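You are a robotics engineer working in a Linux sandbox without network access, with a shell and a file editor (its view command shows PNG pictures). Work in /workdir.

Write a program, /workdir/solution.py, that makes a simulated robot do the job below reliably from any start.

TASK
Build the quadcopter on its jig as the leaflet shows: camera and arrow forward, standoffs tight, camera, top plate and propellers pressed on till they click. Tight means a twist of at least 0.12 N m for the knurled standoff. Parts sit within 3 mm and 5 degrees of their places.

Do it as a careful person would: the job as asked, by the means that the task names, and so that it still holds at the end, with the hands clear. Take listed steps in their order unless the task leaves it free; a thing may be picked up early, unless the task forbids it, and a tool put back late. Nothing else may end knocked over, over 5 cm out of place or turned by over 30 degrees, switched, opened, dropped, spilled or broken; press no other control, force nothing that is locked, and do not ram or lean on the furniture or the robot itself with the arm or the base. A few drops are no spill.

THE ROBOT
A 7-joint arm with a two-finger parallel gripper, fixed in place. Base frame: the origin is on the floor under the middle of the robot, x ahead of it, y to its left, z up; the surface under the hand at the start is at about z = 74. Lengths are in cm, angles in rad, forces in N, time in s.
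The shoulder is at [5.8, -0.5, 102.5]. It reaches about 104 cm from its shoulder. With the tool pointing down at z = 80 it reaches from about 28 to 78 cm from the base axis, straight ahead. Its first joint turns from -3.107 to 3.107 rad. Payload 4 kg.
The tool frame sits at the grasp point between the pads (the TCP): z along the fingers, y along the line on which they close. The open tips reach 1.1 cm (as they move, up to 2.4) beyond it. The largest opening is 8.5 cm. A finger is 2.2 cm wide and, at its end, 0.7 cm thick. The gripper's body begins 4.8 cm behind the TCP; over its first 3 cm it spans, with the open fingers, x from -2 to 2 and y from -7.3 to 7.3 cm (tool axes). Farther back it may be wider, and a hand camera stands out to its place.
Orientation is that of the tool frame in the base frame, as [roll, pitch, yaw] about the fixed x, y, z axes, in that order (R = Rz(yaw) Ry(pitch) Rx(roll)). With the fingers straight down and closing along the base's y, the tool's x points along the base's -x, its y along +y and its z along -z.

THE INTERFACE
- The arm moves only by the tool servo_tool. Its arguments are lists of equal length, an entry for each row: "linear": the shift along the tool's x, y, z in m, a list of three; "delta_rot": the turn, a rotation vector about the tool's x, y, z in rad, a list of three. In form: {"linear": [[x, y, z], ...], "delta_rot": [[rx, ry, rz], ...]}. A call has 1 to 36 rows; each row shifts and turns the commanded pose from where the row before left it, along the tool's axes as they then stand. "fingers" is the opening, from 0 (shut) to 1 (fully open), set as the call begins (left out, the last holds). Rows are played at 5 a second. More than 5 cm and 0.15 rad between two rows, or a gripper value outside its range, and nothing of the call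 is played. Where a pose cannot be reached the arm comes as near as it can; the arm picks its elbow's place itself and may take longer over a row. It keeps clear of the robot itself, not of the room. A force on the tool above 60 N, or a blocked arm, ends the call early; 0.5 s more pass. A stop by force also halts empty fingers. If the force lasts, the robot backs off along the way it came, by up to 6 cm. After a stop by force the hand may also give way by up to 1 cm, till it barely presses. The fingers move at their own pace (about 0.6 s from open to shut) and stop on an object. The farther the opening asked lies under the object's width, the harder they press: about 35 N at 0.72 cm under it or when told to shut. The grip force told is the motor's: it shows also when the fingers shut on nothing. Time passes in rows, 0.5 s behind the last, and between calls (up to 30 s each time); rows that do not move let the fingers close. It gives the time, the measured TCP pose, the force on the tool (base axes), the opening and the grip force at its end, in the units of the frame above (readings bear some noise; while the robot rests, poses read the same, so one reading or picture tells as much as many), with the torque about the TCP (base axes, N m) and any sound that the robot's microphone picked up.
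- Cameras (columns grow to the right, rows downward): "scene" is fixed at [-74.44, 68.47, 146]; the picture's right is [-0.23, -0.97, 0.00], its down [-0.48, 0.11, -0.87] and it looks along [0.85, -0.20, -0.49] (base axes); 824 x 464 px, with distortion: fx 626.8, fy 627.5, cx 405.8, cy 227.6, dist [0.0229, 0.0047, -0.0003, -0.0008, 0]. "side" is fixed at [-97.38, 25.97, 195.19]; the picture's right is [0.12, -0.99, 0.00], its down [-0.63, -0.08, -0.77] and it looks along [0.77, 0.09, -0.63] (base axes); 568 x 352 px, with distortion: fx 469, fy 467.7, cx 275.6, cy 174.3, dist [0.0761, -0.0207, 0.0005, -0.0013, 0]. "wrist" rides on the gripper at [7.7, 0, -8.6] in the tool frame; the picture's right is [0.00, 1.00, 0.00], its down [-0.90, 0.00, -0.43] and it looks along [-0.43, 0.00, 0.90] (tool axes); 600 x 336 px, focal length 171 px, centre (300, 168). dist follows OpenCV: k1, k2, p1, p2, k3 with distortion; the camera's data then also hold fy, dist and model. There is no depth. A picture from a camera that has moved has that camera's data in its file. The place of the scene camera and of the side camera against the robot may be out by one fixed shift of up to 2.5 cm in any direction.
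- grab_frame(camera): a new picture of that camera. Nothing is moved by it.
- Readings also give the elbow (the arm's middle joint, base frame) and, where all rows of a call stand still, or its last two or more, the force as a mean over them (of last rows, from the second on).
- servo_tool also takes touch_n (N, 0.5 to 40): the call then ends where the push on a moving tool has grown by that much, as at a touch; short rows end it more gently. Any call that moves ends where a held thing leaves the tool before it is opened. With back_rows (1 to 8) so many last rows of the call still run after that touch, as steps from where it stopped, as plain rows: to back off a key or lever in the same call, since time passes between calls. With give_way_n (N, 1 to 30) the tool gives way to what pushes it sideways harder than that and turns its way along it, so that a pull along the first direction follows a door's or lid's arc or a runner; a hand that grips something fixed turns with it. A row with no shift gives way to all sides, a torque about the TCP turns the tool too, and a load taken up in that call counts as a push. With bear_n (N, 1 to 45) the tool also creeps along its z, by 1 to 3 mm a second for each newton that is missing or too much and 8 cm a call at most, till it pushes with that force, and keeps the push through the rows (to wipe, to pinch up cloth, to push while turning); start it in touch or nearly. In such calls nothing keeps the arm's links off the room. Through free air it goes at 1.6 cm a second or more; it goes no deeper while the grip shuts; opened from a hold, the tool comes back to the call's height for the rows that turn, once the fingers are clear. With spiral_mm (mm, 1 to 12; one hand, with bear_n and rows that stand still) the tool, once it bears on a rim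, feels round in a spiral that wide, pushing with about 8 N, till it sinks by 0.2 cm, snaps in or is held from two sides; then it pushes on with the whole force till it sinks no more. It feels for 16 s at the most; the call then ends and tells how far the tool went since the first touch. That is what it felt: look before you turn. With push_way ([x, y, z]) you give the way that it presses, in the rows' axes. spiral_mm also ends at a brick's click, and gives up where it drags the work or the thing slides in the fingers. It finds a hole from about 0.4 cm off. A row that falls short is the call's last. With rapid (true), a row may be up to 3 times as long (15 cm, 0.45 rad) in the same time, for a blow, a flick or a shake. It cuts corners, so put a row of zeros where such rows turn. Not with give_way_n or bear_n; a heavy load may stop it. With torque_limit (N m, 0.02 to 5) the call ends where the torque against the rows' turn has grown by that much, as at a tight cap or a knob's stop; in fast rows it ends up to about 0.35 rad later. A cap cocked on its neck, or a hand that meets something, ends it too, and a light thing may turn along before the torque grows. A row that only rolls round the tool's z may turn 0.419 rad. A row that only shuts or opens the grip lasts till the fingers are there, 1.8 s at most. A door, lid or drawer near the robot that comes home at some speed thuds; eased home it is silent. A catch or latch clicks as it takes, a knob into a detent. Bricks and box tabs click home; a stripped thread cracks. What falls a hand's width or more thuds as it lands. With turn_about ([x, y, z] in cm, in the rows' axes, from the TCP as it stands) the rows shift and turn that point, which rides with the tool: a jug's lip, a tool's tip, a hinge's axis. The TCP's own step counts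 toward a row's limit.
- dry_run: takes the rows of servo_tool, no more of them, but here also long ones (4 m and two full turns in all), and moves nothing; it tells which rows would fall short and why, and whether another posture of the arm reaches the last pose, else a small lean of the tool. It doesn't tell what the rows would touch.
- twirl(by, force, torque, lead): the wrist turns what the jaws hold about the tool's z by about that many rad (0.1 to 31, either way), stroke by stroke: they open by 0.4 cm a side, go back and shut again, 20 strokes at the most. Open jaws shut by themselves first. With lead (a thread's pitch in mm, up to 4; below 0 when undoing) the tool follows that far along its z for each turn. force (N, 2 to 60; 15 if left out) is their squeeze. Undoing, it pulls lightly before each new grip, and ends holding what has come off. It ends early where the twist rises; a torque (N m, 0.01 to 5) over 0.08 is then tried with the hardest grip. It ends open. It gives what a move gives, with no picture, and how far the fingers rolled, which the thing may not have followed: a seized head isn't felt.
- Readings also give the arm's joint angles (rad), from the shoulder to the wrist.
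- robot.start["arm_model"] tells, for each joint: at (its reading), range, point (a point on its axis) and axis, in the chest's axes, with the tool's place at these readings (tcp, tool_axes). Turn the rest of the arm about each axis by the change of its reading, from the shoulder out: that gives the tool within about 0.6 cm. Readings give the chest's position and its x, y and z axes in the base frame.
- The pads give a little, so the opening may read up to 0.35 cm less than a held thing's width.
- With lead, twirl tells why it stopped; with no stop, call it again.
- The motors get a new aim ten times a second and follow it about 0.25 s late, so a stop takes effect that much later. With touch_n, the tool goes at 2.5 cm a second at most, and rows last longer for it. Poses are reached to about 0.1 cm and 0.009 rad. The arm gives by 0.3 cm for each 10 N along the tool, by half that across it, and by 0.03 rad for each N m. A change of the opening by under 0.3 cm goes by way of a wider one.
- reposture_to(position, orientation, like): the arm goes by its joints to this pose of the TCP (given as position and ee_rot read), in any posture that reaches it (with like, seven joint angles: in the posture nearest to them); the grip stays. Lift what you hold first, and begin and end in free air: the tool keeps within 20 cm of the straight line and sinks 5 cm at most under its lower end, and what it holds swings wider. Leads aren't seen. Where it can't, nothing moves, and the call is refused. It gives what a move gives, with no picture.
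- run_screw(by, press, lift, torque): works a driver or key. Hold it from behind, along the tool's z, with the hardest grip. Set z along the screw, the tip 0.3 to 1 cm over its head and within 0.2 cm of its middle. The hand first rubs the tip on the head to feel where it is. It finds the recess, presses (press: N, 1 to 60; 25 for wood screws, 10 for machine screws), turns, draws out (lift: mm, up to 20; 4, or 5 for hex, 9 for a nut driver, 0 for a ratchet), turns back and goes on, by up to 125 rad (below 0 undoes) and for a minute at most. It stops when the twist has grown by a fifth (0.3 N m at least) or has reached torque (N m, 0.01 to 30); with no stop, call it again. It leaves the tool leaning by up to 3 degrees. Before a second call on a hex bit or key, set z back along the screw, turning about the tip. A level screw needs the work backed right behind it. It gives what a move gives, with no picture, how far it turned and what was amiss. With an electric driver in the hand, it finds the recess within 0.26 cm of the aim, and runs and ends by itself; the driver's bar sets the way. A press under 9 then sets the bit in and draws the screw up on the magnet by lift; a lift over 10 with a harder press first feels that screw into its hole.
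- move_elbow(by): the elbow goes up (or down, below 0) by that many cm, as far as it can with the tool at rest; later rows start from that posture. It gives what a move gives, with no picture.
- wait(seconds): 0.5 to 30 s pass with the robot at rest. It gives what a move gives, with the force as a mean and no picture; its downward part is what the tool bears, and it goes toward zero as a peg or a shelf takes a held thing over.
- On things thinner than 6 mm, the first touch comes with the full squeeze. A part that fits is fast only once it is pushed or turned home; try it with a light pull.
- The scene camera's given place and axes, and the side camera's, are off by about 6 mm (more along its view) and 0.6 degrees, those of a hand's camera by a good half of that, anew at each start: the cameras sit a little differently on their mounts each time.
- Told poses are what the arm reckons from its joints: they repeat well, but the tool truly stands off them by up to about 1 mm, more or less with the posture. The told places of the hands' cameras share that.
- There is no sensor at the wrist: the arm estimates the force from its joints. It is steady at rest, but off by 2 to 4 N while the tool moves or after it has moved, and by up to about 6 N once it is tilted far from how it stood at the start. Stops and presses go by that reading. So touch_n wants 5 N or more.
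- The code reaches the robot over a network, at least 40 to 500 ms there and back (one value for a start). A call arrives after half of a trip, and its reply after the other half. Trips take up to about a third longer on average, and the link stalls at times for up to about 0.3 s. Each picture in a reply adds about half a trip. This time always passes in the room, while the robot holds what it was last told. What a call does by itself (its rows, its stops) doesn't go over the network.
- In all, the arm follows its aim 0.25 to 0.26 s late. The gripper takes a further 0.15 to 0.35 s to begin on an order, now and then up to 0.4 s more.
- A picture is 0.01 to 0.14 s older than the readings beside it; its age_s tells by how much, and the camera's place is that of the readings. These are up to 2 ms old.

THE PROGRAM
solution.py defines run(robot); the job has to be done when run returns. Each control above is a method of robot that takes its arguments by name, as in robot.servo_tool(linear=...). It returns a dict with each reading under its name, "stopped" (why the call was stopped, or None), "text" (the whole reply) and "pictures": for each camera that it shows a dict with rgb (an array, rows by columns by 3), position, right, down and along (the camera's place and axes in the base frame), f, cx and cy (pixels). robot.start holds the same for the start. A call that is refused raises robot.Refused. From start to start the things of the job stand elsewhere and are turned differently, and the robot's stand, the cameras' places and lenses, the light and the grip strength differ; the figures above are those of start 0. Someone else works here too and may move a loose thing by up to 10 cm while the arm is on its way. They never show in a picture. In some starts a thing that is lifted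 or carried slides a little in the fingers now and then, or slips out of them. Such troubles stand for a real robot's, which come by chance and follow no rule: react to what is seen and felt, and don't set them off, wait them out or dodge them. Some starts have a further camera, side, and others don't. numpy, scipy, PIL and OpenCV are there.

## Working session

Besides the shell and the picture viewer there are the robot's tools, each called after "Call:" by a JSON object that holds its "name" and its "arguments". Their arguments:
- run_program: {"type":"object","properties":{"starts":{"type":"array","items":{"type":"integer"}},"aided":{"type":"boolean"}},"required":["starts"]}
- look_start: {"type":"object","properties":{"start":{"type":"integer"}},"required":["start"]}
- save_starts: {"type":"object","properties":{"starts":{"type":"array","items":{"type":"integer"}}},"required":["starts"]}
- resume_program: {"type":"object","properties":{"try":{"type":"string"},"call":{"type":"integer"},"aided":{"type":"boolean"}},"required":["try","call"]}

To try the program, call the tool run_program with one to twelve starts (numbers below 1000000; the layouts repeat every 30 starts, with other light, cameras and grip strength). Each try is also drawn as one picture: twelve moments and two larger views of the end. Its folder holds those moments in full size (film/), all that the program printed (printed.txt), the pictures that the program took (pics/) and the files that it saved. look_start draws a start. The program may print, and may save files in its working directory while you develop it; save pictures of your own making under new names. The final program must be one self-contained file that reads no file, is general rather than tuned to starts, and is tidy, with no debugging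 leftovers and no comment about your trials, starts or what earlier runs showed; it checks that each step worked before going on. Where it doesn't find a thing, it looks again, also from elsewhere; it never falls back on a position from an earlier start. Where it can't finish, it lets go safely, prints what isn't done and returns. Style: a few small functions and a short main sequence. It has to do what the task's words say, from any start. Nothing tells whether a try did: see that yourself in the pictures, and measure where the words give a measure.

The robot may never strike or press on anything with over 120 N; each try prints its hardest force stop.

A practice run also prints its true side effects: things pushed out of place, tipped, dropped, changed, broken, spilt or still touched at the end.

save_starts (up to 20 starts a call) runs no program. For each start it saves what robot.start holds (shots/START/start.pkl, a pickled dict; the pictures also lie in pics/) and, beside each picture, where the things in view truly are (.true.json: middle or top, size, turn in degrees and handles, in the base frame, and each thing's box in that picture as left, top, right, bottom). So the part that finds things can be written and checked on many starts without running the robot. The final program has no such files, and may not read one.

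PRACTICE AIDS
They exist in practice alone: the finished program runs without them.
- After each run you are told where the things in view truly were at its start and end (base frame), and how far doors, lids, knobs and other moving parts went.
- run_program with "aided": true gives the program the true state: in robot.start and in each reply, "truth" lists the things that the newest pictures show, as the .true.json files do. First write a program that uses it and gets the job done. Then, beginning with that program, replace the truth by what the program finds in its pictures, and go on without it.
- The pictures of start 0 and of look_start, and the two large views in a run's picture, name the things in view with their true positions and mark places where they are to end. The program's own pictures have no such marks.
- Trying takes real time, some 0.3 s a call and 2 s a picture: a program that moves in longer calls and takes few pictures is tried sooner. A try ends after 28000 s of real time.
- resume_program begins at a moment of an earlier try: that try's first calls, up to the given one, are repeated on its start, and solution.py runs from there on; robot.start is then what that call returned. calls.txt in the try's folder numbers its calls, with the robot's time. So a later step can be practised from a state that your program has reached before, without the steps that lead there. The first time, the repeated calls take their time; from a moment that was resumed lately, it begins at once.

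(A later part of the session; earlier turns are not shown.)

Call:
{"name": "run_program", "arguments": {"starts": [32,38,40,41,42,43,46,48,50,51,52,53], "aided": true}}

```text
start 32: the program ran to its end; ended at 2685 s after 1331 calls; force stops 0; side effects: none; picture: runs/025_start32/film.png
truly, at the start (base frame, cm): studded bottom plate middle [81.8, 23.1, 76.8], turned 151.0 degrees; red motor arm middle [9.7, 73.3, 75.9], turned 162.0 degrees; blue motor arm middle [50.6, 53.0, 76.2], turned -38.0 degrees; red motor arm middle [27.4, 77.5, 76.7], turned 137.0 degrees; blue motor arm middle [47.0, 42.3, 76.2], turned -29.0 degrees; clamp plate middle [52.8, 18.2, 76.3], turned 169.0 degrees; blue speed controller board middle [54.5, 28.5, 75.6], turned -45.0 degrees; green flight controller board middle [59.6, 22.8, 75.6], turned -45.0 degrees; knurled standoff middle [6.8, 61.6, 75.6], turned 50.0 degrees; knurled standoff middle [34.1, 68.8, 76.1], turned 65.0 degrees; knurled standoff middle [41.7, 52.4, 76.2], turned 125.0 degrees; knurled standoff middle [27.8, 52.0, 75.6], turned -83.0 degrees; orange nose camera middle [60.9, 29.9, 75.1], turned -51.0 degrees; antenna top plate middle [75.1, 12.9, 74.9], turned -18.0 degrees; red propeller middle [13.2, 56.8, 74.9], turned -118.0 degrees; blue propeller middle [42.7, 27.7, 75.3], turned 11.0 degrees
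truly, at the end (base frame, cm): studded bottom plate middle [47.2, 47.2, 79.0], turned -45.0 degrees; red motor arm middle [38.8, 47.1, 78.4], turned -179.0 degrees; blue motor arm middle [47.3, 38.8, 78.4], turned -90.0 degrees; red motor arm middle [55.7, 47.2, 78.4], turned 1.0 degrees; blue motor arm middle [47.3, 55.7, 78.4], turned 89.0 degrees; clamp plate middle [46.4, 46.3, 78.4], turned -45.0 degrees; blue speed controller board middle [54.5, 28.5, 75.6], turned -45.0 degrees; green flight controller board middle [59.6, 22.8, 75.6], turned -45.0 degrees; knurled standoff middle [42.7, 47.2, 79.1], turned -131.0 degrees; knurled standoff middle [51.7, 47.2, 79.1], turned -9.0 degrees; knurled standoff middle [47.3, 51.7, 79.1], turned -88.0 degrees; knurled standoff middle [47.2, 42.7, 79.1], turned 66.0 degrees; orange nose camera middle [63.9, 11.1, 75.1], turned -47.0 degrees; antenna top plate middle [75.1, 12.9, 74.9], turned -18.0 degrees; red propeller middle [13.2, 56.8, 74.9], turned -118.0 degrees; blue propeller middle [42.7, 27.8, 75.3], turned 12.0 degrees
Not fitted: camera, speed controller, flight controller, top plate, blue propeller, red propeller, blue propeller, red propeller
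built 10 t 2685 cpu 220

start 38: the program ran to its end; ended at 1981 s after 916 calls; force stops 0; side effects: none; picture: runs/025_start38/film.png
truly, at the start (base frame, cm): studded bottom plate middle [52.8, -11.6, 76.7], turned 5.0 degrees; red motor arm middle [44.2, 8.5, 76.2], turned -141.0 degrees; blue motor arm middle [44.2, 27.0, 77.2], turned 105.0 degrees; red motor arm middle [57.5, 52.6, 75.6], turned 28.0 degrees; blue motor arm middle [66.9, 32.2, 75.8], turned 94.0 degrees; clamp plate middle [43.4, -34.9, 76.6], turned 51.0 degrees; blue speed controller board middle [43.4, -13.1, 75.6], turned -92.0 degrees; green flight controller board middle [43.7, -21.0, 75.6], turned -92.0 degrees; knurled standoff middle [34.9, 38.0, 75.6], turned 176.0 degrees; knurled standoff middle [36.7, 23.8, 75.6], turned -53.0 degrees; knurled standoff middle [43.7, 51.4, 75.6], turned 138.0 degrees; knurled standoff middle [54.1, 30.8, 76.1], turned 147.0 degrees; orange nose camera middle [69.4, -27.7, 75.1], turned 42.0 degrees; antenna top plate middle [41.0, -34.6, 74.9], turned -122.0 degrees; red propeller middle [39.6, 41.8, 74.8], turned -176.0 degrees; blue propeller middle [34.1, 9.9, 75.3], turned -98.0 degrees
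truly, at the end (base frame, cm): studded bottom plate middle [51.8, 5.0, 79.0], turned -1.0 degrees; red motor arm middle [45.8, 11.0, 78.4], turned 136.0 degrees; blue motor arm middle [57.9, 11.0, 78.4], turned 44.0 degrees; red motor arm middle [57.8, -1.0, 78.4], turned -45.0 degrees; blue motor arm middle [45.8, -0.9, 78.4], turned -135.0 degrees; clamp plate middle [50.6, 5.0, 78.4], turned -91.0 degrees; blue speed controller board middle [52.3, 5.0, 78.0], turned -91.0 degrees; green flight controller board middle [51.8, 5.0, 78.8], turned -91.0 degrees; knurled standoff middle [55.0, 8.2, 79.1], turned 94.0 degrees; knurled standoff middle [48.6, 1.9, 79.1], turned 5.0 degrees; knurled standoff middle [48.7, 8.3, 79.1], turned 3.0 degrees; knurled standoff middle [54.9, 1.8, 79.1], turned -39.0 degrees; orange nose camera middle [45.7, 5.1, 78.7], turned -92.0 degrees; antenna top plate middle [51.8, 5.0, 81.7], turned -1.0 degrees; red propeller middle [41.8, 14.8, 80.0], turned 135.0 degrees; blue propeller middle [41.9, -4.8, 80.0], turned -136.0 degrees
built 18 t 1981 cpu 123

start 40: the program ran to its end; ended at 2113 s after 915 calls; force stops 0; side effects: none; picture: runs/025_start40/film.png
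truly, at the start (base frame, cm): studded bottom plate middle [66.2, -6.4, 76.4], turned 170.0 degrees; red motor arm middle [48.3, 26.2, 76.2], turned -39.0 degrees; blue motor arm middle [28.7, 52.4, 77.1], turned -32.0 degrees; red motor arm middle [10.6, 62.9, 75.6], turned 68.0 degrees; blue motor arm middle [34.1, 56.4, 77.1], turned 136.0 degrees; clamp plate middle [56.6, 9.3, 77.2], turned -176.0 degrees; blue speed controller board middle [54.5, 14.4, 75.6], turned -43.0 degrees; green flight controller board middle [59.6, 8.7, 75.6], turned -44.0 degrees; knurled standoff middle [4.9, 46.0, 75.6], turned -19.0 degrees; knurled standoff middle [25.7, 34.2, 75.6], turned -19.0 degrees; knurled standoff middle [22.3, 30.4, 76.1], turned -116.0 degrees; knurled standoff middle [38.2, 46.1, 75.6], turned 158.0 degrees; orange nose camera middle [82.6, 33.4, 75.1], turned 63.0 degrees; antenna top plate middle [83.9, 5.3, 74.9], turned -70.0 degrees; red propeller middle [49.6, 38.5, 75.4], turned 127.0 degrees; blue propeller middle [34.4, 18.1, 75.3], turned -174.0 degrees
truly, at the end (base frame, cm): studded bottom plate middle [47.2, 33.1, 79.0], turned 134.0 degrees; red motor arm middle [55.7, 33.1, 78.4], turned 1.0 degrees; blue motor arm middle [47.2, 24.6, 78.4], turned -90.0 degrees; red motor arm middle [38.8, 33.1, 78.4], turned 180.0 degrees; blue motor arm middle [47.2, 41.6, 78.4], turned 90.0 degrees; clamp plate middle [46.4, 32.2, 78.4], turned -46.0 degrees; blue speed controller board middle [47.6, 33.4, 78.0], turned -45.0 degrees; green flight controller board middle [47.3, 33.1, 78.8], turned -45.0 degrees; knurled standoff middle [42.7, 33.1, 79.1], turned 58.0 degrees; knurled standoff middle [51.7, 33.0, 79.1], turned -104.0 degrees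; knurled standoff middle [47.3, 37.6, 79.1], turned 22.0 degrees; knurled standoff middle [47.2, 28.6, 79.1], turned 54.0 degrees; orange nose camera middle [42.9, 28.8, 78.7], turned -44.0 degrees; antenna top plate middle [47.2, 33.1, 81.7], turned 45.0 degrees; red propeller middle [61.2, 33.2, 80.0], turned -179.0 degrees; blue propeller middle [47.1, 19.1, 80.0], turned -90.0 degrees
built 18 t 2113 cpu 94

start 41: the program ran to its end; ended at 2009 s after 918 calls; force stops 0; side effects: none; picture: runs/025_start41/film.png
truly, at the start (base frame, cm): studded bottom plate middle [56.1, 19.5, 78.5], turned 50.0 degrees; red motor arm middle [29.7, 47.3, 75.8], turned -151.0 degrees; blue motor arm middle [22.0, 80.1, 75.6], turned 142.0 degrees; red motor arm middle [7.7, 72.4, 75.6], turned -85.0 degrees; blue motor arm middle [34.9, 64.4, 77.1], turned 135.0 degrees; clamp plate middle [68.0, -3.3, 75.1], turned 28.0 degrees; blue speed controller board middle [54.5, 21.5, 75.6], turned -45.0 degrees; green flight controller board middle [59.6, 15.8, 75.6], turned -45.0 degrees; knurled standoff middle [13.4, 52.7, 75.6], turned -57.0 degrees; knurled standoff middle [29.0, 81.7, 75.6], turned -40.0 degrees; knurled standoff middle [43.3, 57.7, 75.6], turned -28.0 degrees; knurled standoff middle [37.8, 77.6, 75.6], turned 41.0 degrees; orange nose camera middle [67.3, 36.4, 75.1], turned -80.0 degrees; antenna top plate middle [59.0, 5.5, 74.9], turned -137.0 degrees; red propeller middle [39.9, 43.8, 75.4], turned 11.0 degrees; blue propeller middle [57.8, 30.4, 74.9], turned 100.0 degrees
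truly, at the end (base frame, cm): studded bottom plate middle [47.2, 40.2, 79.0], turned 45.0 degrees; red motor arm middle [55.7, 40.2, 78.4], turned -1.0 degrees; blue motor arm middle [47.2, 48.7, 78.4], turned 91.0 degrees; red motor arm middle [38.8, 40.1, 78.4], turned -179.0 degrees; blue motor arm middle [47.3, 31.7, 78.4], turned -90.0 degrees; clamp plate middle [46.4, 39.3, 78.4], turned -45.0 degrees; blue speed controller board middle [47.5, 40.5, 78.0], turned -45.0 degrees; green flight controller board middle [47.3, 40.2, 78.8], turned -45.0 degrees; knurled standoff middle [51.7, 40.2, 79.1], turned 91.0 degrees; knurled standoff middle [42.7, 40.2, 79.1], turned -52.0 degrees; knurled standoff middle [47.2, 35.7, 79.1], turned -149.0 degrees; knurled standoff middle [47.2, 44.7, 79.1], turned -137.0 degrees; orange nose camera middle [42.9, 35.8, 78.7], turned -45.0 degrees; antenna top plate middle [47.2, 40.2, 81.7], turned -136.0 degrees; red propeller middle [61.2, 40.1, 80.0], turned 0.0 degrees; blue propeller middle [47.3, 26.2, 80.0], turned -90.0 degrees
built 18 t 2009 cpu 94

start 42: the program ran to its end; ended at 1745 s after 766 calls; force stops 0; side effects: none; picture: runs/025_start42/film.png
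truly, at the start (base frame, cm): studded bottom plate middle [61.2, 4.0, 77.5], turned -123.0 degrees; red motor arm middle [33.5, 59.6, 77.0], turned 140.0 degrees; blue motor arm middle [39.7, 40.4, 76.2], turned 67.0 degrees; red motor arm middle [43.4, 27.6, 76.2], turned -140.0 degrees; blue motor arm middle [22.7, 77.1, 75.6], turned -81.0 degrees; clamp plate middle [75.0, 22.8, 76.0], turned -139.0 degrees; blue speed controller board middle [51.0, 17.9, 75.6], turned -45.0 degrees; green flight controller board middle [56.7, 21.1, 74.4], turned -36.0 degrees; knurled standoff middle [23.1, 58.4, 76.1], turned 22.0 degrees; knurled standoff middle [16.8, 30.0, 75.6], turned 112.0 degrees; knurled standoff middle [2.2, 50.3, 75.6], turned 106.0 degrees; knurled standoff middle [34.8, 75.4, 75.6], turned 22.0 degrees; orange nose camera middle [55.1, -2.4, 75.1], turned -106.0 degrees; antenna top plate middle [65.3, 2.2, 74.9], turned 97.0 degrees; red propeller middle [13.4, 40.3, 75.9], turned -45.0 degrees; blue propeller middle [48.9, 6.1, 75.6], turned -144.0 degrees
truly, at the end (base frame, cm): studded bottom plate middle [43.7, 36.6, 79.0], turned 134.0 degrees; red motor arm middle [52.2, 36.6, 78.4], turned 0.0 degrees; blue motor arm middle [43.9, 45.1, 78.4], turned 89.0 degrees; red motor arm middle [35.2, 36.7, 78.4], turned 180.0 degrees; blue motor arm middle [43.8, 28.2, 78.4], turned -89.0 degrees; clamp plate middle [42.8, 35.7, 78.4], turned -46.0 degrees; blue speed controller board middle [44.0, 36.9, 78.0], turned -45.0 degrees; green flight controller board middle [43.7, 36.6, 78.8], turned -46.0 degrees; knurled standoff middle [48.2, 36.6, 79.1], turned 117.0 degrees; knurled standoff middle [43.6, 32.1, 79.1], turned -172.0 degrees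; knurled standoff middle [43.8, 41.1, 79.1], turned -161.0 degrees; knurled standoff middle [39.2, 36.7, 79.1], turned 21.0 degrees; orange nose camera middle [39.3, 32.3, 78.7], turned -45.0 degrees; antenna top plate middle [43.7, 36.6, 81.7], turned 135.0 degrees; red propeller middle [29.7, 36.7, 80.0], turned 0.0 degrees; blue propeller middle [44.0, 50.7, 80.0], turned -90.0 degrees
built 18 t 1745 cpu 87

start 43: the program ran to its end; ended at 2249 s after 865 calls; force stops 0; side effects: none; picture: runs/025_start43/film.png
truly, at the start (base frame, cm): studded bottom plate middle [35.9, -31.7, 76.6], turned 109.0 degrees; red motor arm middle [38.6, 25.6, 76.0], turned -96.0 degrees; blue motor arm middle [63.0, 27.0, 76.7], turned 110.0 degrees; red motor arm middle [44.7, 40.8, 76.7], turned 166.0 degrees; blue motor arm middle [47.7, 8.5, 76.2], turned 81.0 degrees; clamp plate middle [41.8, -45.9, 75.1], turned 85.0 degrees; blue speed controller board middle [43.7, -18.4, 75.6], turned -90.0 degrees; green flight controller board middle [43.6, -24.5, 75.5], turned -91.0 degrees; knurled standoff middle [53.5, 16.1, 75.6], turned 167.0 degrees; knurled standoff middle [31.0, 31.9, 75.6], turned 11.0 degrees; knurled standoff middle [72.8, 32.7, 75.6], turned 144.0 degrees; knurled standoff middle [53.4, 6.7, 76.2], turned 114.0 degrees; orange nose camera middle [37.7, -21.5, 75.1], turned 32.0 degrees; antenna top plate middle [43.4, -32.6, 74.9], turned 80.0 degrees; red propeller middle [35.2, 28.3, 74.8], turned -84.0 degrees; blue propeller middle [59.3, -4.2, 75.4], turned -82.0 degrees
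truly, at the end (base frame, cm): studded bottom plate middle [51.8, 0.0, 79.0], turned 180.0 degrees; red motor arm middle [57.8, -6.0, 78.4], turned -45.0 degrees; blue motor arm middle [45.8, -6.0, 78.4], turned -135.0 degrees; red motor arm middle [45.8, 6.0, 78.4], turned 135.0 degrees; blue motor arm middle [57.9, 6.0, 78.4], turned 45.0 degrees; clamp plate middle [50.6, 0.0, 78.4], turned -91.0 degrees; blue speed controller board middle [52.3, 0.0, 78.0], turned -91.0 degrees; green flight controller board middle [51.8, 0.0, 78.8], turned -91.0 degrees; knurled standoff middle [48.6, -3.2, 79.1], turned 63.0 degrees; knurled standoff middle [55.0, 3.1, 79.1], turned -118.0 degrees; knurled standoff middle [48.7, 3.2, 79.1], turned -45.0 degrees; knurled standoff middle [55.0, -3.2, 79.1], turned -44.0 degrees; orange nose camera middle [45.7, 0.0, 78.6], turned -91.0 degrees; antenna top plate middle [51.8, 0.0, 81.7], turned 180.0 degrees; red propeller middle [41.9, 9.9, 80.0], turned 135.0 degrees; blue propeller middle [61.8, 9.9, 80.0], turned 45.0 degrees
built 18 t 2248 cpu 93

start 46: the program ran to its end; ended at 2047 s after 779 calls; force stops 0; side effects: none; picture: runs/025_start46/film.png
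truly, at the start (base frame, cm): studded bottom plate middle [55.8, 26.6, 78.2], turned 70.0 degrees; red motor arm middle [27.8, 52.0, 77.1], turned 138.0 degrees; blue motor arm middle [53.0, 48.8, 76.2], turned 119.0 degrees; red motor arm middle [16.3, 71.9, 75.6], turned 37.0 degrees; blue motor arm middle [39.2, 65.4, 76.9], turned 178.0 degrees; clamp plate middle [75.2, 7.2, 75.1], turned -101.0 degrees; blue speed controller board middle [58.3, 24.6, 75.6], turned -39.0 degrees; green flight controller board middle [69.6, 17.5, 74.4], turned -24.0 degrees; knurled standoff middle [31.0, 58.0, 76.1], turned 2.0 degrees; knurled standoff middle [32.1, 79.4, 75.6], turned 45.0 degrees; knurled standoff middle [43.8, 54.7, 75.6], turned -155.0 degrees; knurled standoff middle [51.9, 60.9, 75.6], turned 116.0 degrees; orange nose camera middle [67.2, 38.9, 75.1], turned -25.0 degrees; antenna top plate middle [86.4, 13.2, 74.9], turned 59.0 degrees; red propeller middle [19.0, 61.2, 74.8], turned -148.0 degrees; blue propeller middle [43.9, 18.9, 74.9], turned 109.0 degrees
truly, at the end (base frame, cm): studded bottom plate middle [50.8, 43.7, 79.0], turned -135.0 degrees; red motor arm middle [59.2, 43.8, 78.4], turned 1.0 degrees; blue motor arm middle [50.8, 52.2, 78.4], turned 90.0 degrees; red motor arm middle [42.3, 43.6, 78.4], turned -179.0 degrees; blue motor arm middle [50.8, 35.2, 78.4], turned -89.0 degrees; clamp plate middle [49.9, 42.8, 78.4], turned -45.0 degrees; blue speed controller board middle [51.1, 44.0, 78.0], turned -46.0 degrees; green flight controller board middle [50.8, 43.7, 78.8], turned -46.0 degrees; knurled standoff middle [50.8, 48.2, 79.1], turned 48.0 degrees; knurled standoff middle [46.3, 43.8, 79.1], turned 14.0 degrees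; knurled standoff middle [50.7, 39.2, 79.1], turned 95.0 degrees; knurled standoff middle [55.3, 43.7, 79.1], turned 33.0 degrees; orange nose camera middle [46.4, 39.4, 78.7], turned -46.0 degrees; antenna top plate middle [50.8, 43.7, 81.7], turned 135.0 degrees; red propeller middle [64.8, 44.0, 80.0], turned 180.0 degrees; blue propeller middle [50.8, 29.7, 80.0], turned 89.0 degrees
built 18 t 2046 cpu 97

start 48: the program ran to its end; ended at 1768 s after 703 calls; force stops 0; side effects: none; picture: runs/025_start48/film.png
truly, at the start (base frame, cm): studded bottom plate middle [61.0, 22.8, 76.8], turned -98.0 degrees; red motor arm middle [22.8, 45.1, 77.1], turned 135.0 degrees; blue motor arm middle [37.8, 41.5, 76.0], turned -140.0 degrees; red motor arm middle [21.7, 60.5, 77.2], turned -50.0 degrees; blue motor arm middle [15.4, 39.7, 76.0], turned 153.0 degrees; clamp plate middle [66.7, 4.0, 76.9], turned 84.0 degrees; blue speed controller board middle [54.3, 14.9, 75.6], turned -43.0 degrees; green flight controller board middle [60.1, 8.1, 75.7], turned -43.0 degrees; knurled standoff middle [25.6, 35.0, 75.6], turned -168.0 degrees; knurled standoff middle [7.3, 56.6, 75.6], turned 42.0 degrees; knurled standoff middle [31.7, 75.1, 75.6], turned 130.0 degrees; knurled standoff middle [18.1, 73.6, 75.6], turned 102.0 degrees; orange nose camera middle [87.1, 2.9, 75.1], turned -99.0 degrees; antenna top plate middle [67.9, 1.2, 74.9], turned -43.0 degrees; red propeller middle [49.9, 28.6, 75.4], turned 39.0 degrees; blue propeller middle [46.3, 14.7, 74.9], turned 40.0 degrees
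truly, at the end (base frame, cm): studded bottom plate middle [47.2, 33.1, 79.0], turned -135.0 degrees; red motor arm middle [55.7, 33.1, 78.4], turned 0.0 degrees; blue motor arm middle [47.3, 24.6, 78.4], turned -90.0 degrees; red motor arm middle [38.8, 33.1, 78.4], turned 180.0 degrees; blue motor arm middle [47.3, 41.6, 78.4], turned 89.0 degrees; clamp plate middle [46.4, 32.2, 78.4], turned -45.0 degrees; blue speed controller board middle [47.5, 33.4, 78.0], turned -45.0 degrees; green flight controller board middle [47.2, 33.1, 78.8], turned -45.0 degrees; knurled standoff middle [47.2, 28.6, 79.1], turned 146.0 degrees; knurled standoff middle [47.3, 37.6, 79.1], turned -39.0 degrees; knurled standoff middle [51.7, 33.1, 79.1], turned -176.0 degrees; knurled standoff middle [42.7, 33.1, 79.1], turned 102.0 degrees; orange nose camera middle [42.9, 28.8, 78.7], turned -46.0 degrees; antenna top plate middle [47.2, 33.1, 81.7], turned 45.0 degrees; red propeller middle [33.3, 33.2, 80.0], turned 180.0 degrees; blue propeller middle [47.3, 19.1, 80.0], turned -90.0 degrees
built 18 t 1768 cpu 70

start 50: the program ran to its end; ended at 2240 s after 998 calls; force stops 0; side effects: none; picture: runs/025_start50/film.png
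truly, at the start (base frame, cm): studded bottom plate middle [64.7, 29.3, 77.0], turned -152.0 degrees; red motor arm middle [11.0, 63.3, 75.6], turned 60.0 degrees; blue motor arm middle [37.2, 52.0, 77.0], turned -4.0 degrees; red motor arm middle [56.8, 42.6, 76.2], turned 177.0 degrees; blue motor arm middle [30.9, 73.7, 75.6], turned 134.0 degrees; clamp plate middle [78.2, 6.8, 75.1], turned -19.0 degrees; blue speed controller board middle [58.1, 18.3, 75.6], turned -49.0 degrees; green flight controller board middle [69.7, 14.8, 74.4], turned -67.0 degrees; knurled standoff middle [19.8, 39.5, 76.1], turned 19.0 degrees; knurled standoff middle [22.9, 71.3, 75.6], turned 2.0 degrees; knurled standoff middle [23.5, 45.0, 75.6], turned 1.0 degrees; knurled standoff middle [47.2, 45.7, 76.2], turned 99.0 degrees; orange nose camera middle [67.4, 0.7, 75.1], turned 19.0 degrees; antenna top plate middle [89.2, 33.9, 74.9], turned -86.0 degrees; red propeller middle [42.6, 37.1, 75.4], turned 26.0 degrees; blue propeller middle [40.8, 25.8, 74.8], turned -40.0 degrees
truly, at the end (base frame, cm): studded bottom plate middle [50.8, 36.7, 79.0], turned 135.0 degrees; red motor arm middle [42.3, 36.6, 78.4], turned -179.0 degrees; blue motor arm middle [50.8, 28.2, 78.4], turned -90.0 degrees; red motor arm middle [59.2, 36.7, 78.4], turned 1.0 degrees; blue motor arm middle [50.8, 45.2, 78.4], turned 90.0 degrees; clamp plate middle [49.8, 35.8, 78.4], turned -45.0 degrees; blue speed controller board middle [51.0, 36.9, 78.0], turned -46.0 degrees; green flight controller board middle [50.8, 36.7, 78.8], turned -46.0 degrees; knurled standoff middle [55.3, 36.6, 79.1], turned -163.0 degrees; knurled standoff middle [50.8, 41.2, 79.1], turned 136.0 degrees;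 knurled standoff middle [50.7, 32.2, 79.1], turned -138.0 degrees; knurled standoff middle [46.3, 36.7, 79.1], turned 4.0 degrees; orange nose camera middle [46.4, 32.3, 78.7], turned -45.0 degrees; antenna top plate middle [50.8, 36.7, 81.7], turned -45.0 degrees; red propeller middle [36.8, 36.5, 80.0], turned 180.0 degrees; blue propeller middle [50.8, 22.7, 80.0], turned 90.0 degrees
built 18 t 2240 cpu 130

start 51: the program ran to its end; ended at 2109 s after 989 calls; force stops 0; side effects: none; picture: runs/025_start51/film.png
truly, at the start (base frame, cm): studded bottom plate middle [62.1, 23.6, 77.4], turned -176.0 degrees; red motor arm middle [39.3, 60.2, 76.8], turned 86.0 degrees; blue motor arm middle [59.4, 38.5, 76.2], turned -134.0 degrees; red motor arm middle [31.1, 33.1, 75.9], turned 130.0 degrees; blue motor arm middle [47.7, 43.8, 76.2], turned -24.0 degrees; clamp plate middle [76.1, 4.1, 76.6], turned 89.0 degrees; blue speed controller board middle [58.1, 18.0, 75.7], turned -45.0 degrees; green flight controller board middle [69.3, 14.4, 74.4], turned -56.0 degrees; knurled standoff middle [34.5, 70.0, 75.6], turned -69.0 degrees; knurled standoff middle [24.5, 73.8, 75.6], turned -130.0 degrees; knurled standoff middle [30.8, 44.8, 75.6], turned 101.0 degrees; knurled standoff middle [35.6, 45.3, 75.6], turned -49.0 degrees; orange nose camera middle [60.0, 7.5, 75.1], turned -114.0 degrees; antenna top plate middle [75.0, 2.3, 74.9], turned -40.0 degrees; red propeller middle [12.1, 49.1, 74.8], turned 52.0 degrees; blue propeller middle [41.1, 22.2, 75.3], turned 50.0 degrees
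truly, at the end (base frame, cm): studded bottom plate middle [50.8, 36.6, 79.0], turned 45.0 degrees; red motor arm middle [42.2, 36.6, 78.4], turned 180.0 degrees; blue motor arm middle [50.7, 45.1, 78.4], turned 91.0 degrees; red motor arm middle [59.3, 36.7, 78.4], turned 1.0 degrees; blue motor arm middle [50.8, 28.2, 78.4], turned -89.0 degrees; clamp plate middle [49.9, 35.7, 78.4], turned -45.0 degrees; blue speed controller board middle [51.1, 36.9, 78.0], turned -46.0 degrees; green flight controller board middle [50.8, 36.6, 78.8], turned -45.0 degrees; knurled standoff middle [50.8, 41.1, 79.1], turned -160.0 degrees; knurled standoff middle [46.3, 36.6, 79.1], turned 110.0 degrees; knurled standoff middle [55.3, 36.6, 79.1], turned 80.0 degrees; knurled standoff middle [50.7, 32.1, 79.1], turned -66.0 degrees; orange nose camera middle [46.4, 32.3, 78.7], turned -47.0 degrees; antenna top plate middle [50.8, 36.6, 81.7], turned -135.0 degrees; red propeller middle [36.7, 36.6, 80.0], turned 0.0 degrees; blue propeller middle [50.9, 22.6, 80.0], turned 90.0 degrees
built 18 t 2108 cpu 118

start 52: the program ran to its end; ended at 2381 s after 887 calls; force stops 0; side effects: none; picture: runs/025_start52/film.png
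truly, at the start (base frame, cm): studded bottom plate middle [39.3, 52.4, 77.0], turned -137.0 degrees; red motor arm middle [37.2, 36.2, 76.2], turned -47.0 degrees; blue motor arm middle [25.3, 42.9, 76.2], turned -119.0 degrees; red motor arm middle [2.2, 67.7, 76.1], turned 153.0 degrees; blue motor arm middle [14.5, 76.6, 76.4], turned 138.0 degrees; clamp plate middle [62.1, 1.1, 75.1], turned 37.0 degrees; blue speed controller board middle [43.9, 25.0, 75.6], turned -45.0 degrees; green flight controller board middle [49.0, 31.5, 74.4], turned -68.0 degrees; knurled standoff middle [24.9, 52.9, 75.6], turned 120.0 degrees; knurled standoff middle [-5.4, 66.3, 75.6], turned -139.0 degrees; knurled standoff middle [28.6, 77.9, 75.6], turned -111.0 degrees; knurled standoff middle [15.5, 60.4, 76.1], turned -121.0 degrees; orange nose camera middle [77.7, 21.4, 75.1], turned 67.0 degrees; antenna top plate middle [60.6, 14.7, 74.9], turned -83.0 degrees; red propeller middle [-3.1, 58.0, 74.8], turned -40.0 degrees; blue propeller middle [27.7, 29.6, 75.0], turned 65.0 degrees
truly, at the end (base frame, cm): studded bottom plate middle [36.6, 43.7, 79.0], turned 44.0 degrees; red motor arm middle [45.1, 43.7, 78.4], turned 0.0 degrees; blue motor arm middle [36.7, 52.2, 78.4], turned 89.0 degrees; red motor arm middle [28.2, 43.6, 78.4], turned -178.0 degrees; blue motor arm middle [36.7, 35.2, 78.4], turned -89.0 degrees; clamp plate middle [35.8, 42.8, 78.4], turned -45.0 degrees; blue speed controller board middle [37.0, 44.0, 78.0], turned -45.0 degrees; green flight controller board middle [36.7, 43.7, 78.8], turned -45.0 degrees; knurled standoff middle [36.6, 39.2, 79.1], turned 68.0 degrees; knurled standoff middle [36.7, 48.2, 79.1], turned 56.0 degrees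; knurled standoff middle [32.1, 43.7, 79.1], turned 58.0 degrees; knurled standoff middle [41.1, 43.7, 79.1], turned -158.0 degrees; orange nose camera middle [32.3, 39.4, 78.7], turned -46.0 degrees; antenna top plate middle [36.6, 43.7, 81.7], turned -45.0 degrees; red propeller middle [22.6, 43.4, 80.0], turned 180.0 degrees; blue propeller middle [36.8, 29.7, 80.0], turned 90.0 degrees
built 18 t 2380 cpu 145

start 53: the program ran to its end; ended at 2505 s after 1181 calls; force stops 0; side effects: none; picture: runs/025_start53/film.png
truly, at the start (base frame, cm): studded bottom plate middle [57.8, 8.4, 76.7], turned -126.0 degrees; red motor arm middle [28.5, 48.3, 76.8], turned -91.0 degrees; blue motor arm middle [34.3, 65.4, 77.1], turned 138.0 degrees; red motor arm middle [30.7, 60.1, 77.1], turned 135.0 degrees; blue motor arm middle [43.8, 64.9, 76.9], turned -37.0 degrees; clamp plate middle [86.6, 26.6, 75.4], turned -7.0 degrees; blue speed controller board middle [58.1, 25.0, 75.6], turned -45.0 degrees; green flight controller board middle [67.9, 25.7, 74.4], turned -64.0 degrees; knurled standoff middle [34.5, 82.5, 75.6], turned -101.0 degrees; knurled standoff middle [14.2, 50.8, 75.6], turned -14.0 degrees; knurled standoff middle [57.1, 50.2, 76.2], turned -147.0 degrees; knurled standoff middle [50.7, 47.9, 76.2], turned 72.0 degrees; orange nose camera middle [72.2, 13.0, 75.1], turned -6.0 degrees; antenna top plate middle [71.0, 1.1, 74.9], turned -18.0 degrees; red propeller middle [43.0, 40.1, 75.4], turned 120.0 degrees; blue propeller middle [53.3, 36.8, 75.4], turned 52.0 degrees
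truly, at the end (base frame, cm): studded bottom plate middle [50.8, 43.7, 79.0], turned -135.0 degrees; red motor arm middle [59.3, 43.9, 78.4], turned 2.0 degrees; blue motor arm middle [50.8, 52.2, 78.4], turned 90.0 degrees; red motor arm middle [42.4, 43.5, 78.4], turned -178.0 degrees; blue motor arm middle [51.0, 35.3, 78.4], turned -88.0 degrees; clamp plate middle [49.9, 42.8, 78.4], turned -45.0 degrees; blue speed controller board middle [58.1, 25.0, 75.6], turned -45.0 degrees; green flight controller board middle [67.9, 25.7, 74.4], turned -64.0 degrees; knurled standoff middle [50.8, 48.2, 79.1], turned 90.0 degrees; knurled standoff middle [51.1, 48.8, 75.3], turned -3.0 degrees; knurled standoff middle [50.8, 39.2, 79.1], turned -43.0 degrees; knurled standoff middle [55.3, 43.7, 79.1], turned -89.0 degrees; orange nose camera middle [72.2, 13.0, 75.1], turned -6.0 degrees; antenna top plate middle [71.0, 1.1, 74.9], turned -18.0 degrees; red propeller middle [40.8, 55.1, 74.8], turned -118.0 degrees; blue propeller middle [11.2, 59.5, 74.8], turned 146.0 degrees
Not fitted: standoff, camera, speed controller, flight controller, top plate, blue propeller, red propeller, blue propeller, red propeller
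built 9 t 2505 cpu 572
```

```bash
cd /workdir/runs; for d in 025_*; do echo "== $d"; grep -h '!!\|shove\|again\|seated?\|STOP\|not found' $d/log.txt | cut -c1-110 | sed 's/stopped in row.*//' | awk '{printf "%s | ", $0} END{print ""}' | cut -c1-1300; done
```

```text
== 025_start32
[26] !! the part has moved  | [46]   STOP [-0. -0.  0.]  | [46] !! the part slipped out  | [67]   STOP [ 0. -0.  0.]  | [67] !! the part slipped out  | [74] !! the grip has the wrong width  | [81] !! the grip has the wrong width  | [147] !! FORCED DROP clamp plate [2.6 1.9 9.9] w 0.0 | [147] !! the part slipped out  | [150]  seated? [0.7 -0.1 -6.6 -1.4 0.0 -0.1] sup 0.29 col -0.23 | [153]  seated? [18.0 17.3 -6.8 0.5 -1.5 -179.8] sup 0.30 col -0.92 | [153]  not found standoff (6.8 0.6 4.05 y-159 t16) inf  | [156]  seated? [19.6 17.6 -9.5 -0.5 12.9 -176.6] sup 0.23 col -0.92 | [159]  seated? [0.1 -0.1 -5.8 -2.8 -0.8 -0.1] sup 0.26 col -0.22 | [181] !! FORCED DROP standoff [-0.1 -8.3 10.2] w 0.0 | [181] !! the part slipped out  | [243] !! FORCED DROP camera [5.6 3.6 9.6] w 0.0 | [243] !! the part slipped out  | 
== 025_start38
[46]   STOP [-0.  0.  0.]  | [46] !! the part slipped out  | [102] !! FORCED DROP standoff [-3.1  0.1 10.2] w 0.0 | [102] !! the part slipped out  | [109] !! the fingers met something  | [123] !! FORCED DROP standoff [-5.1  7.1 10.2] w 0.0 | [123] !! the part slipped out  | [162]   STOP [-1. -0.  2.] the tool went since the first touch: [-0.05, -0.01, -0.07] / heard: snap / stopped  | [162]  bear 20 {'spiral_mm': 3} [-1. -0.  2.] the tool went since the first touch: [-0.05, -0.01, -0.07] / hea | [171] !! FORCED DROP speed controller [3.2 7.2 9. ] w 0.0 | [171] !! the part slipped out  | [174]  seated? [-10.4 2.2 12.7 17.1 18.4 163.6] sup 0.03 col -0.22 | [177]  seated?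 [-7.0 1.9 11.3 26.4 15.6 107.8] sup 0.02 col -0.26 | [178] !! the part has moved  | [181]  seated? [-18.0 -12.1 19.3 16.8 -20.2 108.6] sup 0.03 col -0.29 | [184]  seated? [-7.1 5.7 1.1 5.0 -19.3 -99.2] sup 0.05 col -0.24 | 
== 025_start40
[87] !! FORCED DROP standoff [-0.2 -7.2 10.2] w 0.0 | [87] !! the part slipped out  | [95] !! FORCED DROP standoff [ 0.1 -6.2 10.2] w 0.0 | [95] !! the part slipped out  | [103] !! FORCED DROP standoff [ 2.1 -0.4 10.2] w 0.0 | [103] !! the part slipped out  | [131] !! the part slipped out  | [181] !! FORCED DROP flight controller [2.4 7.4 9.1] w 0.0 | [181] !! the part slipped out  | [184]  seated? [-11.0 -6.1 17.5 33.4 -42.2 159.7] sup 0.07 col -0.19 | [187]  seated? [0.4 12.1 10.1 -4.1 8.7 -0.4] sup 0.06 col -0.17 | [232]   STOP [-1.  1. -2.] the tool went since the first touch: [0.09, 0.21, 0.0] /  | [232]  bear 20 {'spiral_mm': 3} [-1.  1. -2.] the tool went since the first touch: [0.09, 0.21, 0.0] / stopped | 
== 025_start41
[46]   STOP [-1.  0. -0.] the tool went since the first touch: [-0.04, 0.06, -0.69] /  | [46]  bear 10 {'spiral_mm': 3} [-1.  0. -0.] the tool went since the first touch: [-0.04, 0.06, -0.69] / stopp | [116] !! FORCED DROP standoff [-3.3 -4.3 10.2] w 0.0 | [116] !! the part slipped out  | [130] !! FORCED DROP standoff [-3.2 -3.2 10.2] w 0.0 | [130] !! the part slipped out  | [160]   STOP [-2.  1.  2.] the tool went since the first touch: [-0.14, -0.13, -0.36] / heard: snap / stopped  | [160]  bear 20 {'spiral_mm': 3} [-2.  1.  2.] the tool went since the first touch: [-0.14, -0.13, -0.36] / hea | [169] !! FORCED DROP speed controller [3.  7.3 9. ] w 0.0 | [169] !! the part slipped out  | [172]  seated? [-4.9 4.1 -16.5 13.3 24.2 4.0] sup 0.05 col -0.25 | [175]  seated? [-8.2 -3.1 -17.0 -20.4 -5.2 81.2] sup 0.06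 col -0.25 | [184] !! FORCED DROP flight controller [1.2 3.7 9.1] w 0.0 | [184] !! the part slipped out  | [187]  seated? [-17.5 1.8 -28.6 19.9 9.9 162.2] sup 0.17 col -0.25 | 
== 025_start42
[87] !! FORCED DROP standoff [ 3.2  3.2 10.2] w 0.0 | [87] !! the part slipped out  | [120] !! FORCED DROP standoff [ 3.6 -7.1 10.2] w 0.0 | [120] !! the part slipped out  | [128] !! FORCED DROP standoff [ 3.2 -3.2 10.2] w 0.0 | [128] !! the part slipped out  | [162]   STOP [3. 1. 0.] the tool went since the first touch: [-0.14, -0.14, -1.16] /  | [162]  bear 10 {'spiral_mm': 3} [3. 1. 0.] the tool went since the first touch: [-0.14, -0.14, -1.16] / stoppe | [168] !! FORCED DROP top plate [1.8 8.  9.3] w 0.0 | [168] !! the part slipped out  | [171]  seated? [-7.9 7.2 -8.0 13.3 1.5 0.2] sup 0.26 col 0.21 | 
== 025_start43
[96] !! FORCED DROP standoff [ 0.  -9.4  8. ] w 0.0 | [96] !! the part slipped out  | [118] !! FORCED DROP standoff [-3.2 -3.2 10.2] w 0.0 | [118] !! the part slipped out  | [137] !! FORCED DROP standoff [ 1.2 -6.4 10.2] w 0.0 | [137] !! the part slipped out  | [155] !! FORCED DROP camera [8.7 6.9 9.2] w 0.0 | [155] !! the part slipped out  | [170]   STOP [-1.  1.  3.] the tool went since the first touch: [-0.21, -0.05, -0.31] /  | [170]  bear 20 {'spiral_mm': 3} [-1.  1.  3.] the tool went since the first touch: [-0.21, -0.05, -0.31] / sto | [180]   STOP [-2.  2.  3.] the tool went since the first touch: [-0.02, -0.1, 0.04] /  | [180]  bear 10 {'spiral_mm': 3} [-2.  2.  3.] the tool went since the first touch: [-0.02, -0.1, 0.04] / stopp | [186] !! FORCED DROP flight controller [1.2 3.5 9.1] w 0.0 | [186] !! the part slipped out  | [189]  seated? [5.0 3.4 -2.1 12.3 5.5 20.4] sup 0.06 col -0.17 | [212]   STOP [-8.  4. 35.]  t 2073.6 | 
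== 025_start46
[32] !! the part has moved  | [91] !! FORCED DROP standoff [-1.6 -9.6  8.2] w 0.0 | [91] !! the part slipped out  | [99] !! FORCED DROP standoff [ 0.3 -4.5 10.2] w 0.0 | [99] !! the part slipped out  | [164]  seated? [-7.9 1.2 -4.4 0.5 4.2 90.7] sup 0.01 col -0.25 | [167]  seated? [1.6 9.1 3.0 -6.5 17.5 73.0] sup 0.01 col -0.19 | 
== 025_start48
[128] !! FORCED DROP speed controller [-0.4  0.   9.1] w 0.0 | [128] !! the part slipped out  | [131]  seated? [1.0 1.4 20.1 -1.1 0.8 3.0] sup 0.74 col 0.83 | [134]  seated? [0.9 1.2 19.8 1.0 -0.3 2.6] sup 0.75 col 0.86 | [148]   STOP [-0.  1. -1.]  | [148] !! the part slipped out  | [195] !! the part has moved  | 
== 025_start50
[27]   STOP [-1.  3. -2.]  | [27] !! the part slipped out  | [35]   STOP [-4.  1. -1.]  | [35] !! the part slipped out  | [106] !! FORCED DROP standoff [ 4.1  0.6 10.2] w 0.0 | [106] !! the part slipped out  | [113] !! the arm stopped: None out of reach, approached as far as the arm can: row 1 (row 1: joint 6 at its en | [133] !! FORCED DROP standoff [ 2.8  5.3 10.2] w 0.0 | [133] !! the part slipped out  | [147] !! FORCED DROP standoff [1.8 9.5 8.6] w 0.0 | [147] !! the part slipped out  | [198] !! FORCED DROP camera [ 6.2 -0.   9.6] w 0.0 | [198] !! the part slipped out  | [219] !! the part has moved  | 
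== 025_start51
[38]   STOP [1. 0. 0.]  | [38] !! the part slipped out  | [104] !! FORCED DROP standoff [ 1.2 -5.8 10.2] w 0.0 | [104] !! the part slipped out  | [112] !! FORCED DROP standoff [ 0.7 -4.5 10.2] w 0.0 | [112] !! the part slipped out  | [152] !! FORCED DROP standoff [-1.1 -9.6 10.2] w 0.0 | [152] !! the part slipped out  | [195]   STOP [1. 1. 0.] the tool went since the first touch: [-0.05, 0.0, -0.07] / heard: snap / stopped in ro | [195]  bear 20 {'spiral_mm': 3} [1. 1. 0.] the tool went since the first touch: [-0.05, 0.0, -0.07] / heard: s | [219]   STOP [1. 0. 1.] the tool went since the first touch: [-0.04, -0.05, -0.07] / heard: snap / stopped in  | [219]  bear 20 {'spiral_mm': 3} [1. 0. 1.] the tool went since the first touch: [-0.04, -0.05, -0.07] / heard: | [264]   STOP [-7. -9. 35.]  t 2056.8 | 
== 025_start52
[80] !! FORCED DROP clamp plate [1.2 0.  9.7] w 0.0 | [80] !! the part slipped out  | [83]  seated? [0.2 -0.2 0.1 0.1 -0.6 0.6] sup 0.67 col 0.73 | [86]  seated? [0.4 0.4 0.1 -0.2 -0.1 0.8] sup 0.72 col 0.73 | [122] !! FORCED DROP standoff [ -0.4 -10.3   9.4] w 0.0 | [122] !! the part slipped out  | [131]   STOP [ 1.  0. -2.] fingers rolled: 5.585 / strokes: 4 / stopped: it turns too hard, or the strokes sli | [143] !! FORCED DROP standoff [ 3.4  1.  10.2] w 0.0 | [143] !! the part slipped out  | [149] !! no way to take the part  | [157] !! FORCED DROP standoff [ 3.3 -0.  10.2] w 0.0 | [157] !! the part slipped out  | [175] !! FORCED DROP camera [5.  2.6 9.7] w 0.0 | [175] !! the part slipped out  | [190]   STOP [ 3.  1. -1.] the tool went since the first touch: [-0.16, -0.17, -0.39] / heard: snap / stopped  | [190]  bear 20 {'spiral_mm': 3} [ 3.  1. -1.] the tool went since the first touch: [-0.16, -0.17, -0.39] / hea | 
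== 025_start53
[109] !! FORCED DROP standoff [ 0.2 -3.2 10.2] w 0.0 | [109] !! the part slipped out  | [123] !! FORCED DROP standoff [ 1.6 -3.6 10.2] w 0.0 | [123] !! the part slipped out  | [129]  shove 0.0 0 (2.0 -4.2 1.16 y-51 t88) (2.4 -6.5 3.92 y-67 t157) [1.1 2.6 0. ] | [132]  shove 0.0 0 (1.1 -4.6 1.26 y-54 t92) (2.1 -6.4 3.11 y-112 t180) [1.8 0.8 0. ] | [135]  shove 0.0 0 (-0.1 -3.9 0.89 y-35 t84) (1.0 -6.1 3.08 y-90 t180) [2. 2. 0.] | [138] !! no way to take the part  | [144]  shove 0.0 0 (-3.5 -5.3 3.22 y103 t156) (-2.7 -8.1 3.69 y135 t157) [0.8 0.  0. ] | [147] !! no way to take the part  | [197] !! the part has moved  | [276]  shove 0.0 8.5 (-1.9 -3.9 1.07 y-60 t84) (-4.9 -5.7 5.63 y-135 t123) [2.8 0.  0. ] | [339]  shove 0.0 0 (-4.8 -3.0 3.21 y90 t180) (-6.4 -1.5 3.44 y135 t180) [-0.8  0.   0. ] | [342]  shove 0.0 8.5 (-5.0 -3.5 1.12 y100 t84) (-3.1 -3.6 5.69 y-135 t123) [1.6 0.  0. ] | [375]  shove 0.0 0 (-3.0 -2.3 3.08 y-51 t131) (-6.5 -2.0 3.22 y158 t180) [-0.7 -0.3  0. ] | 
```

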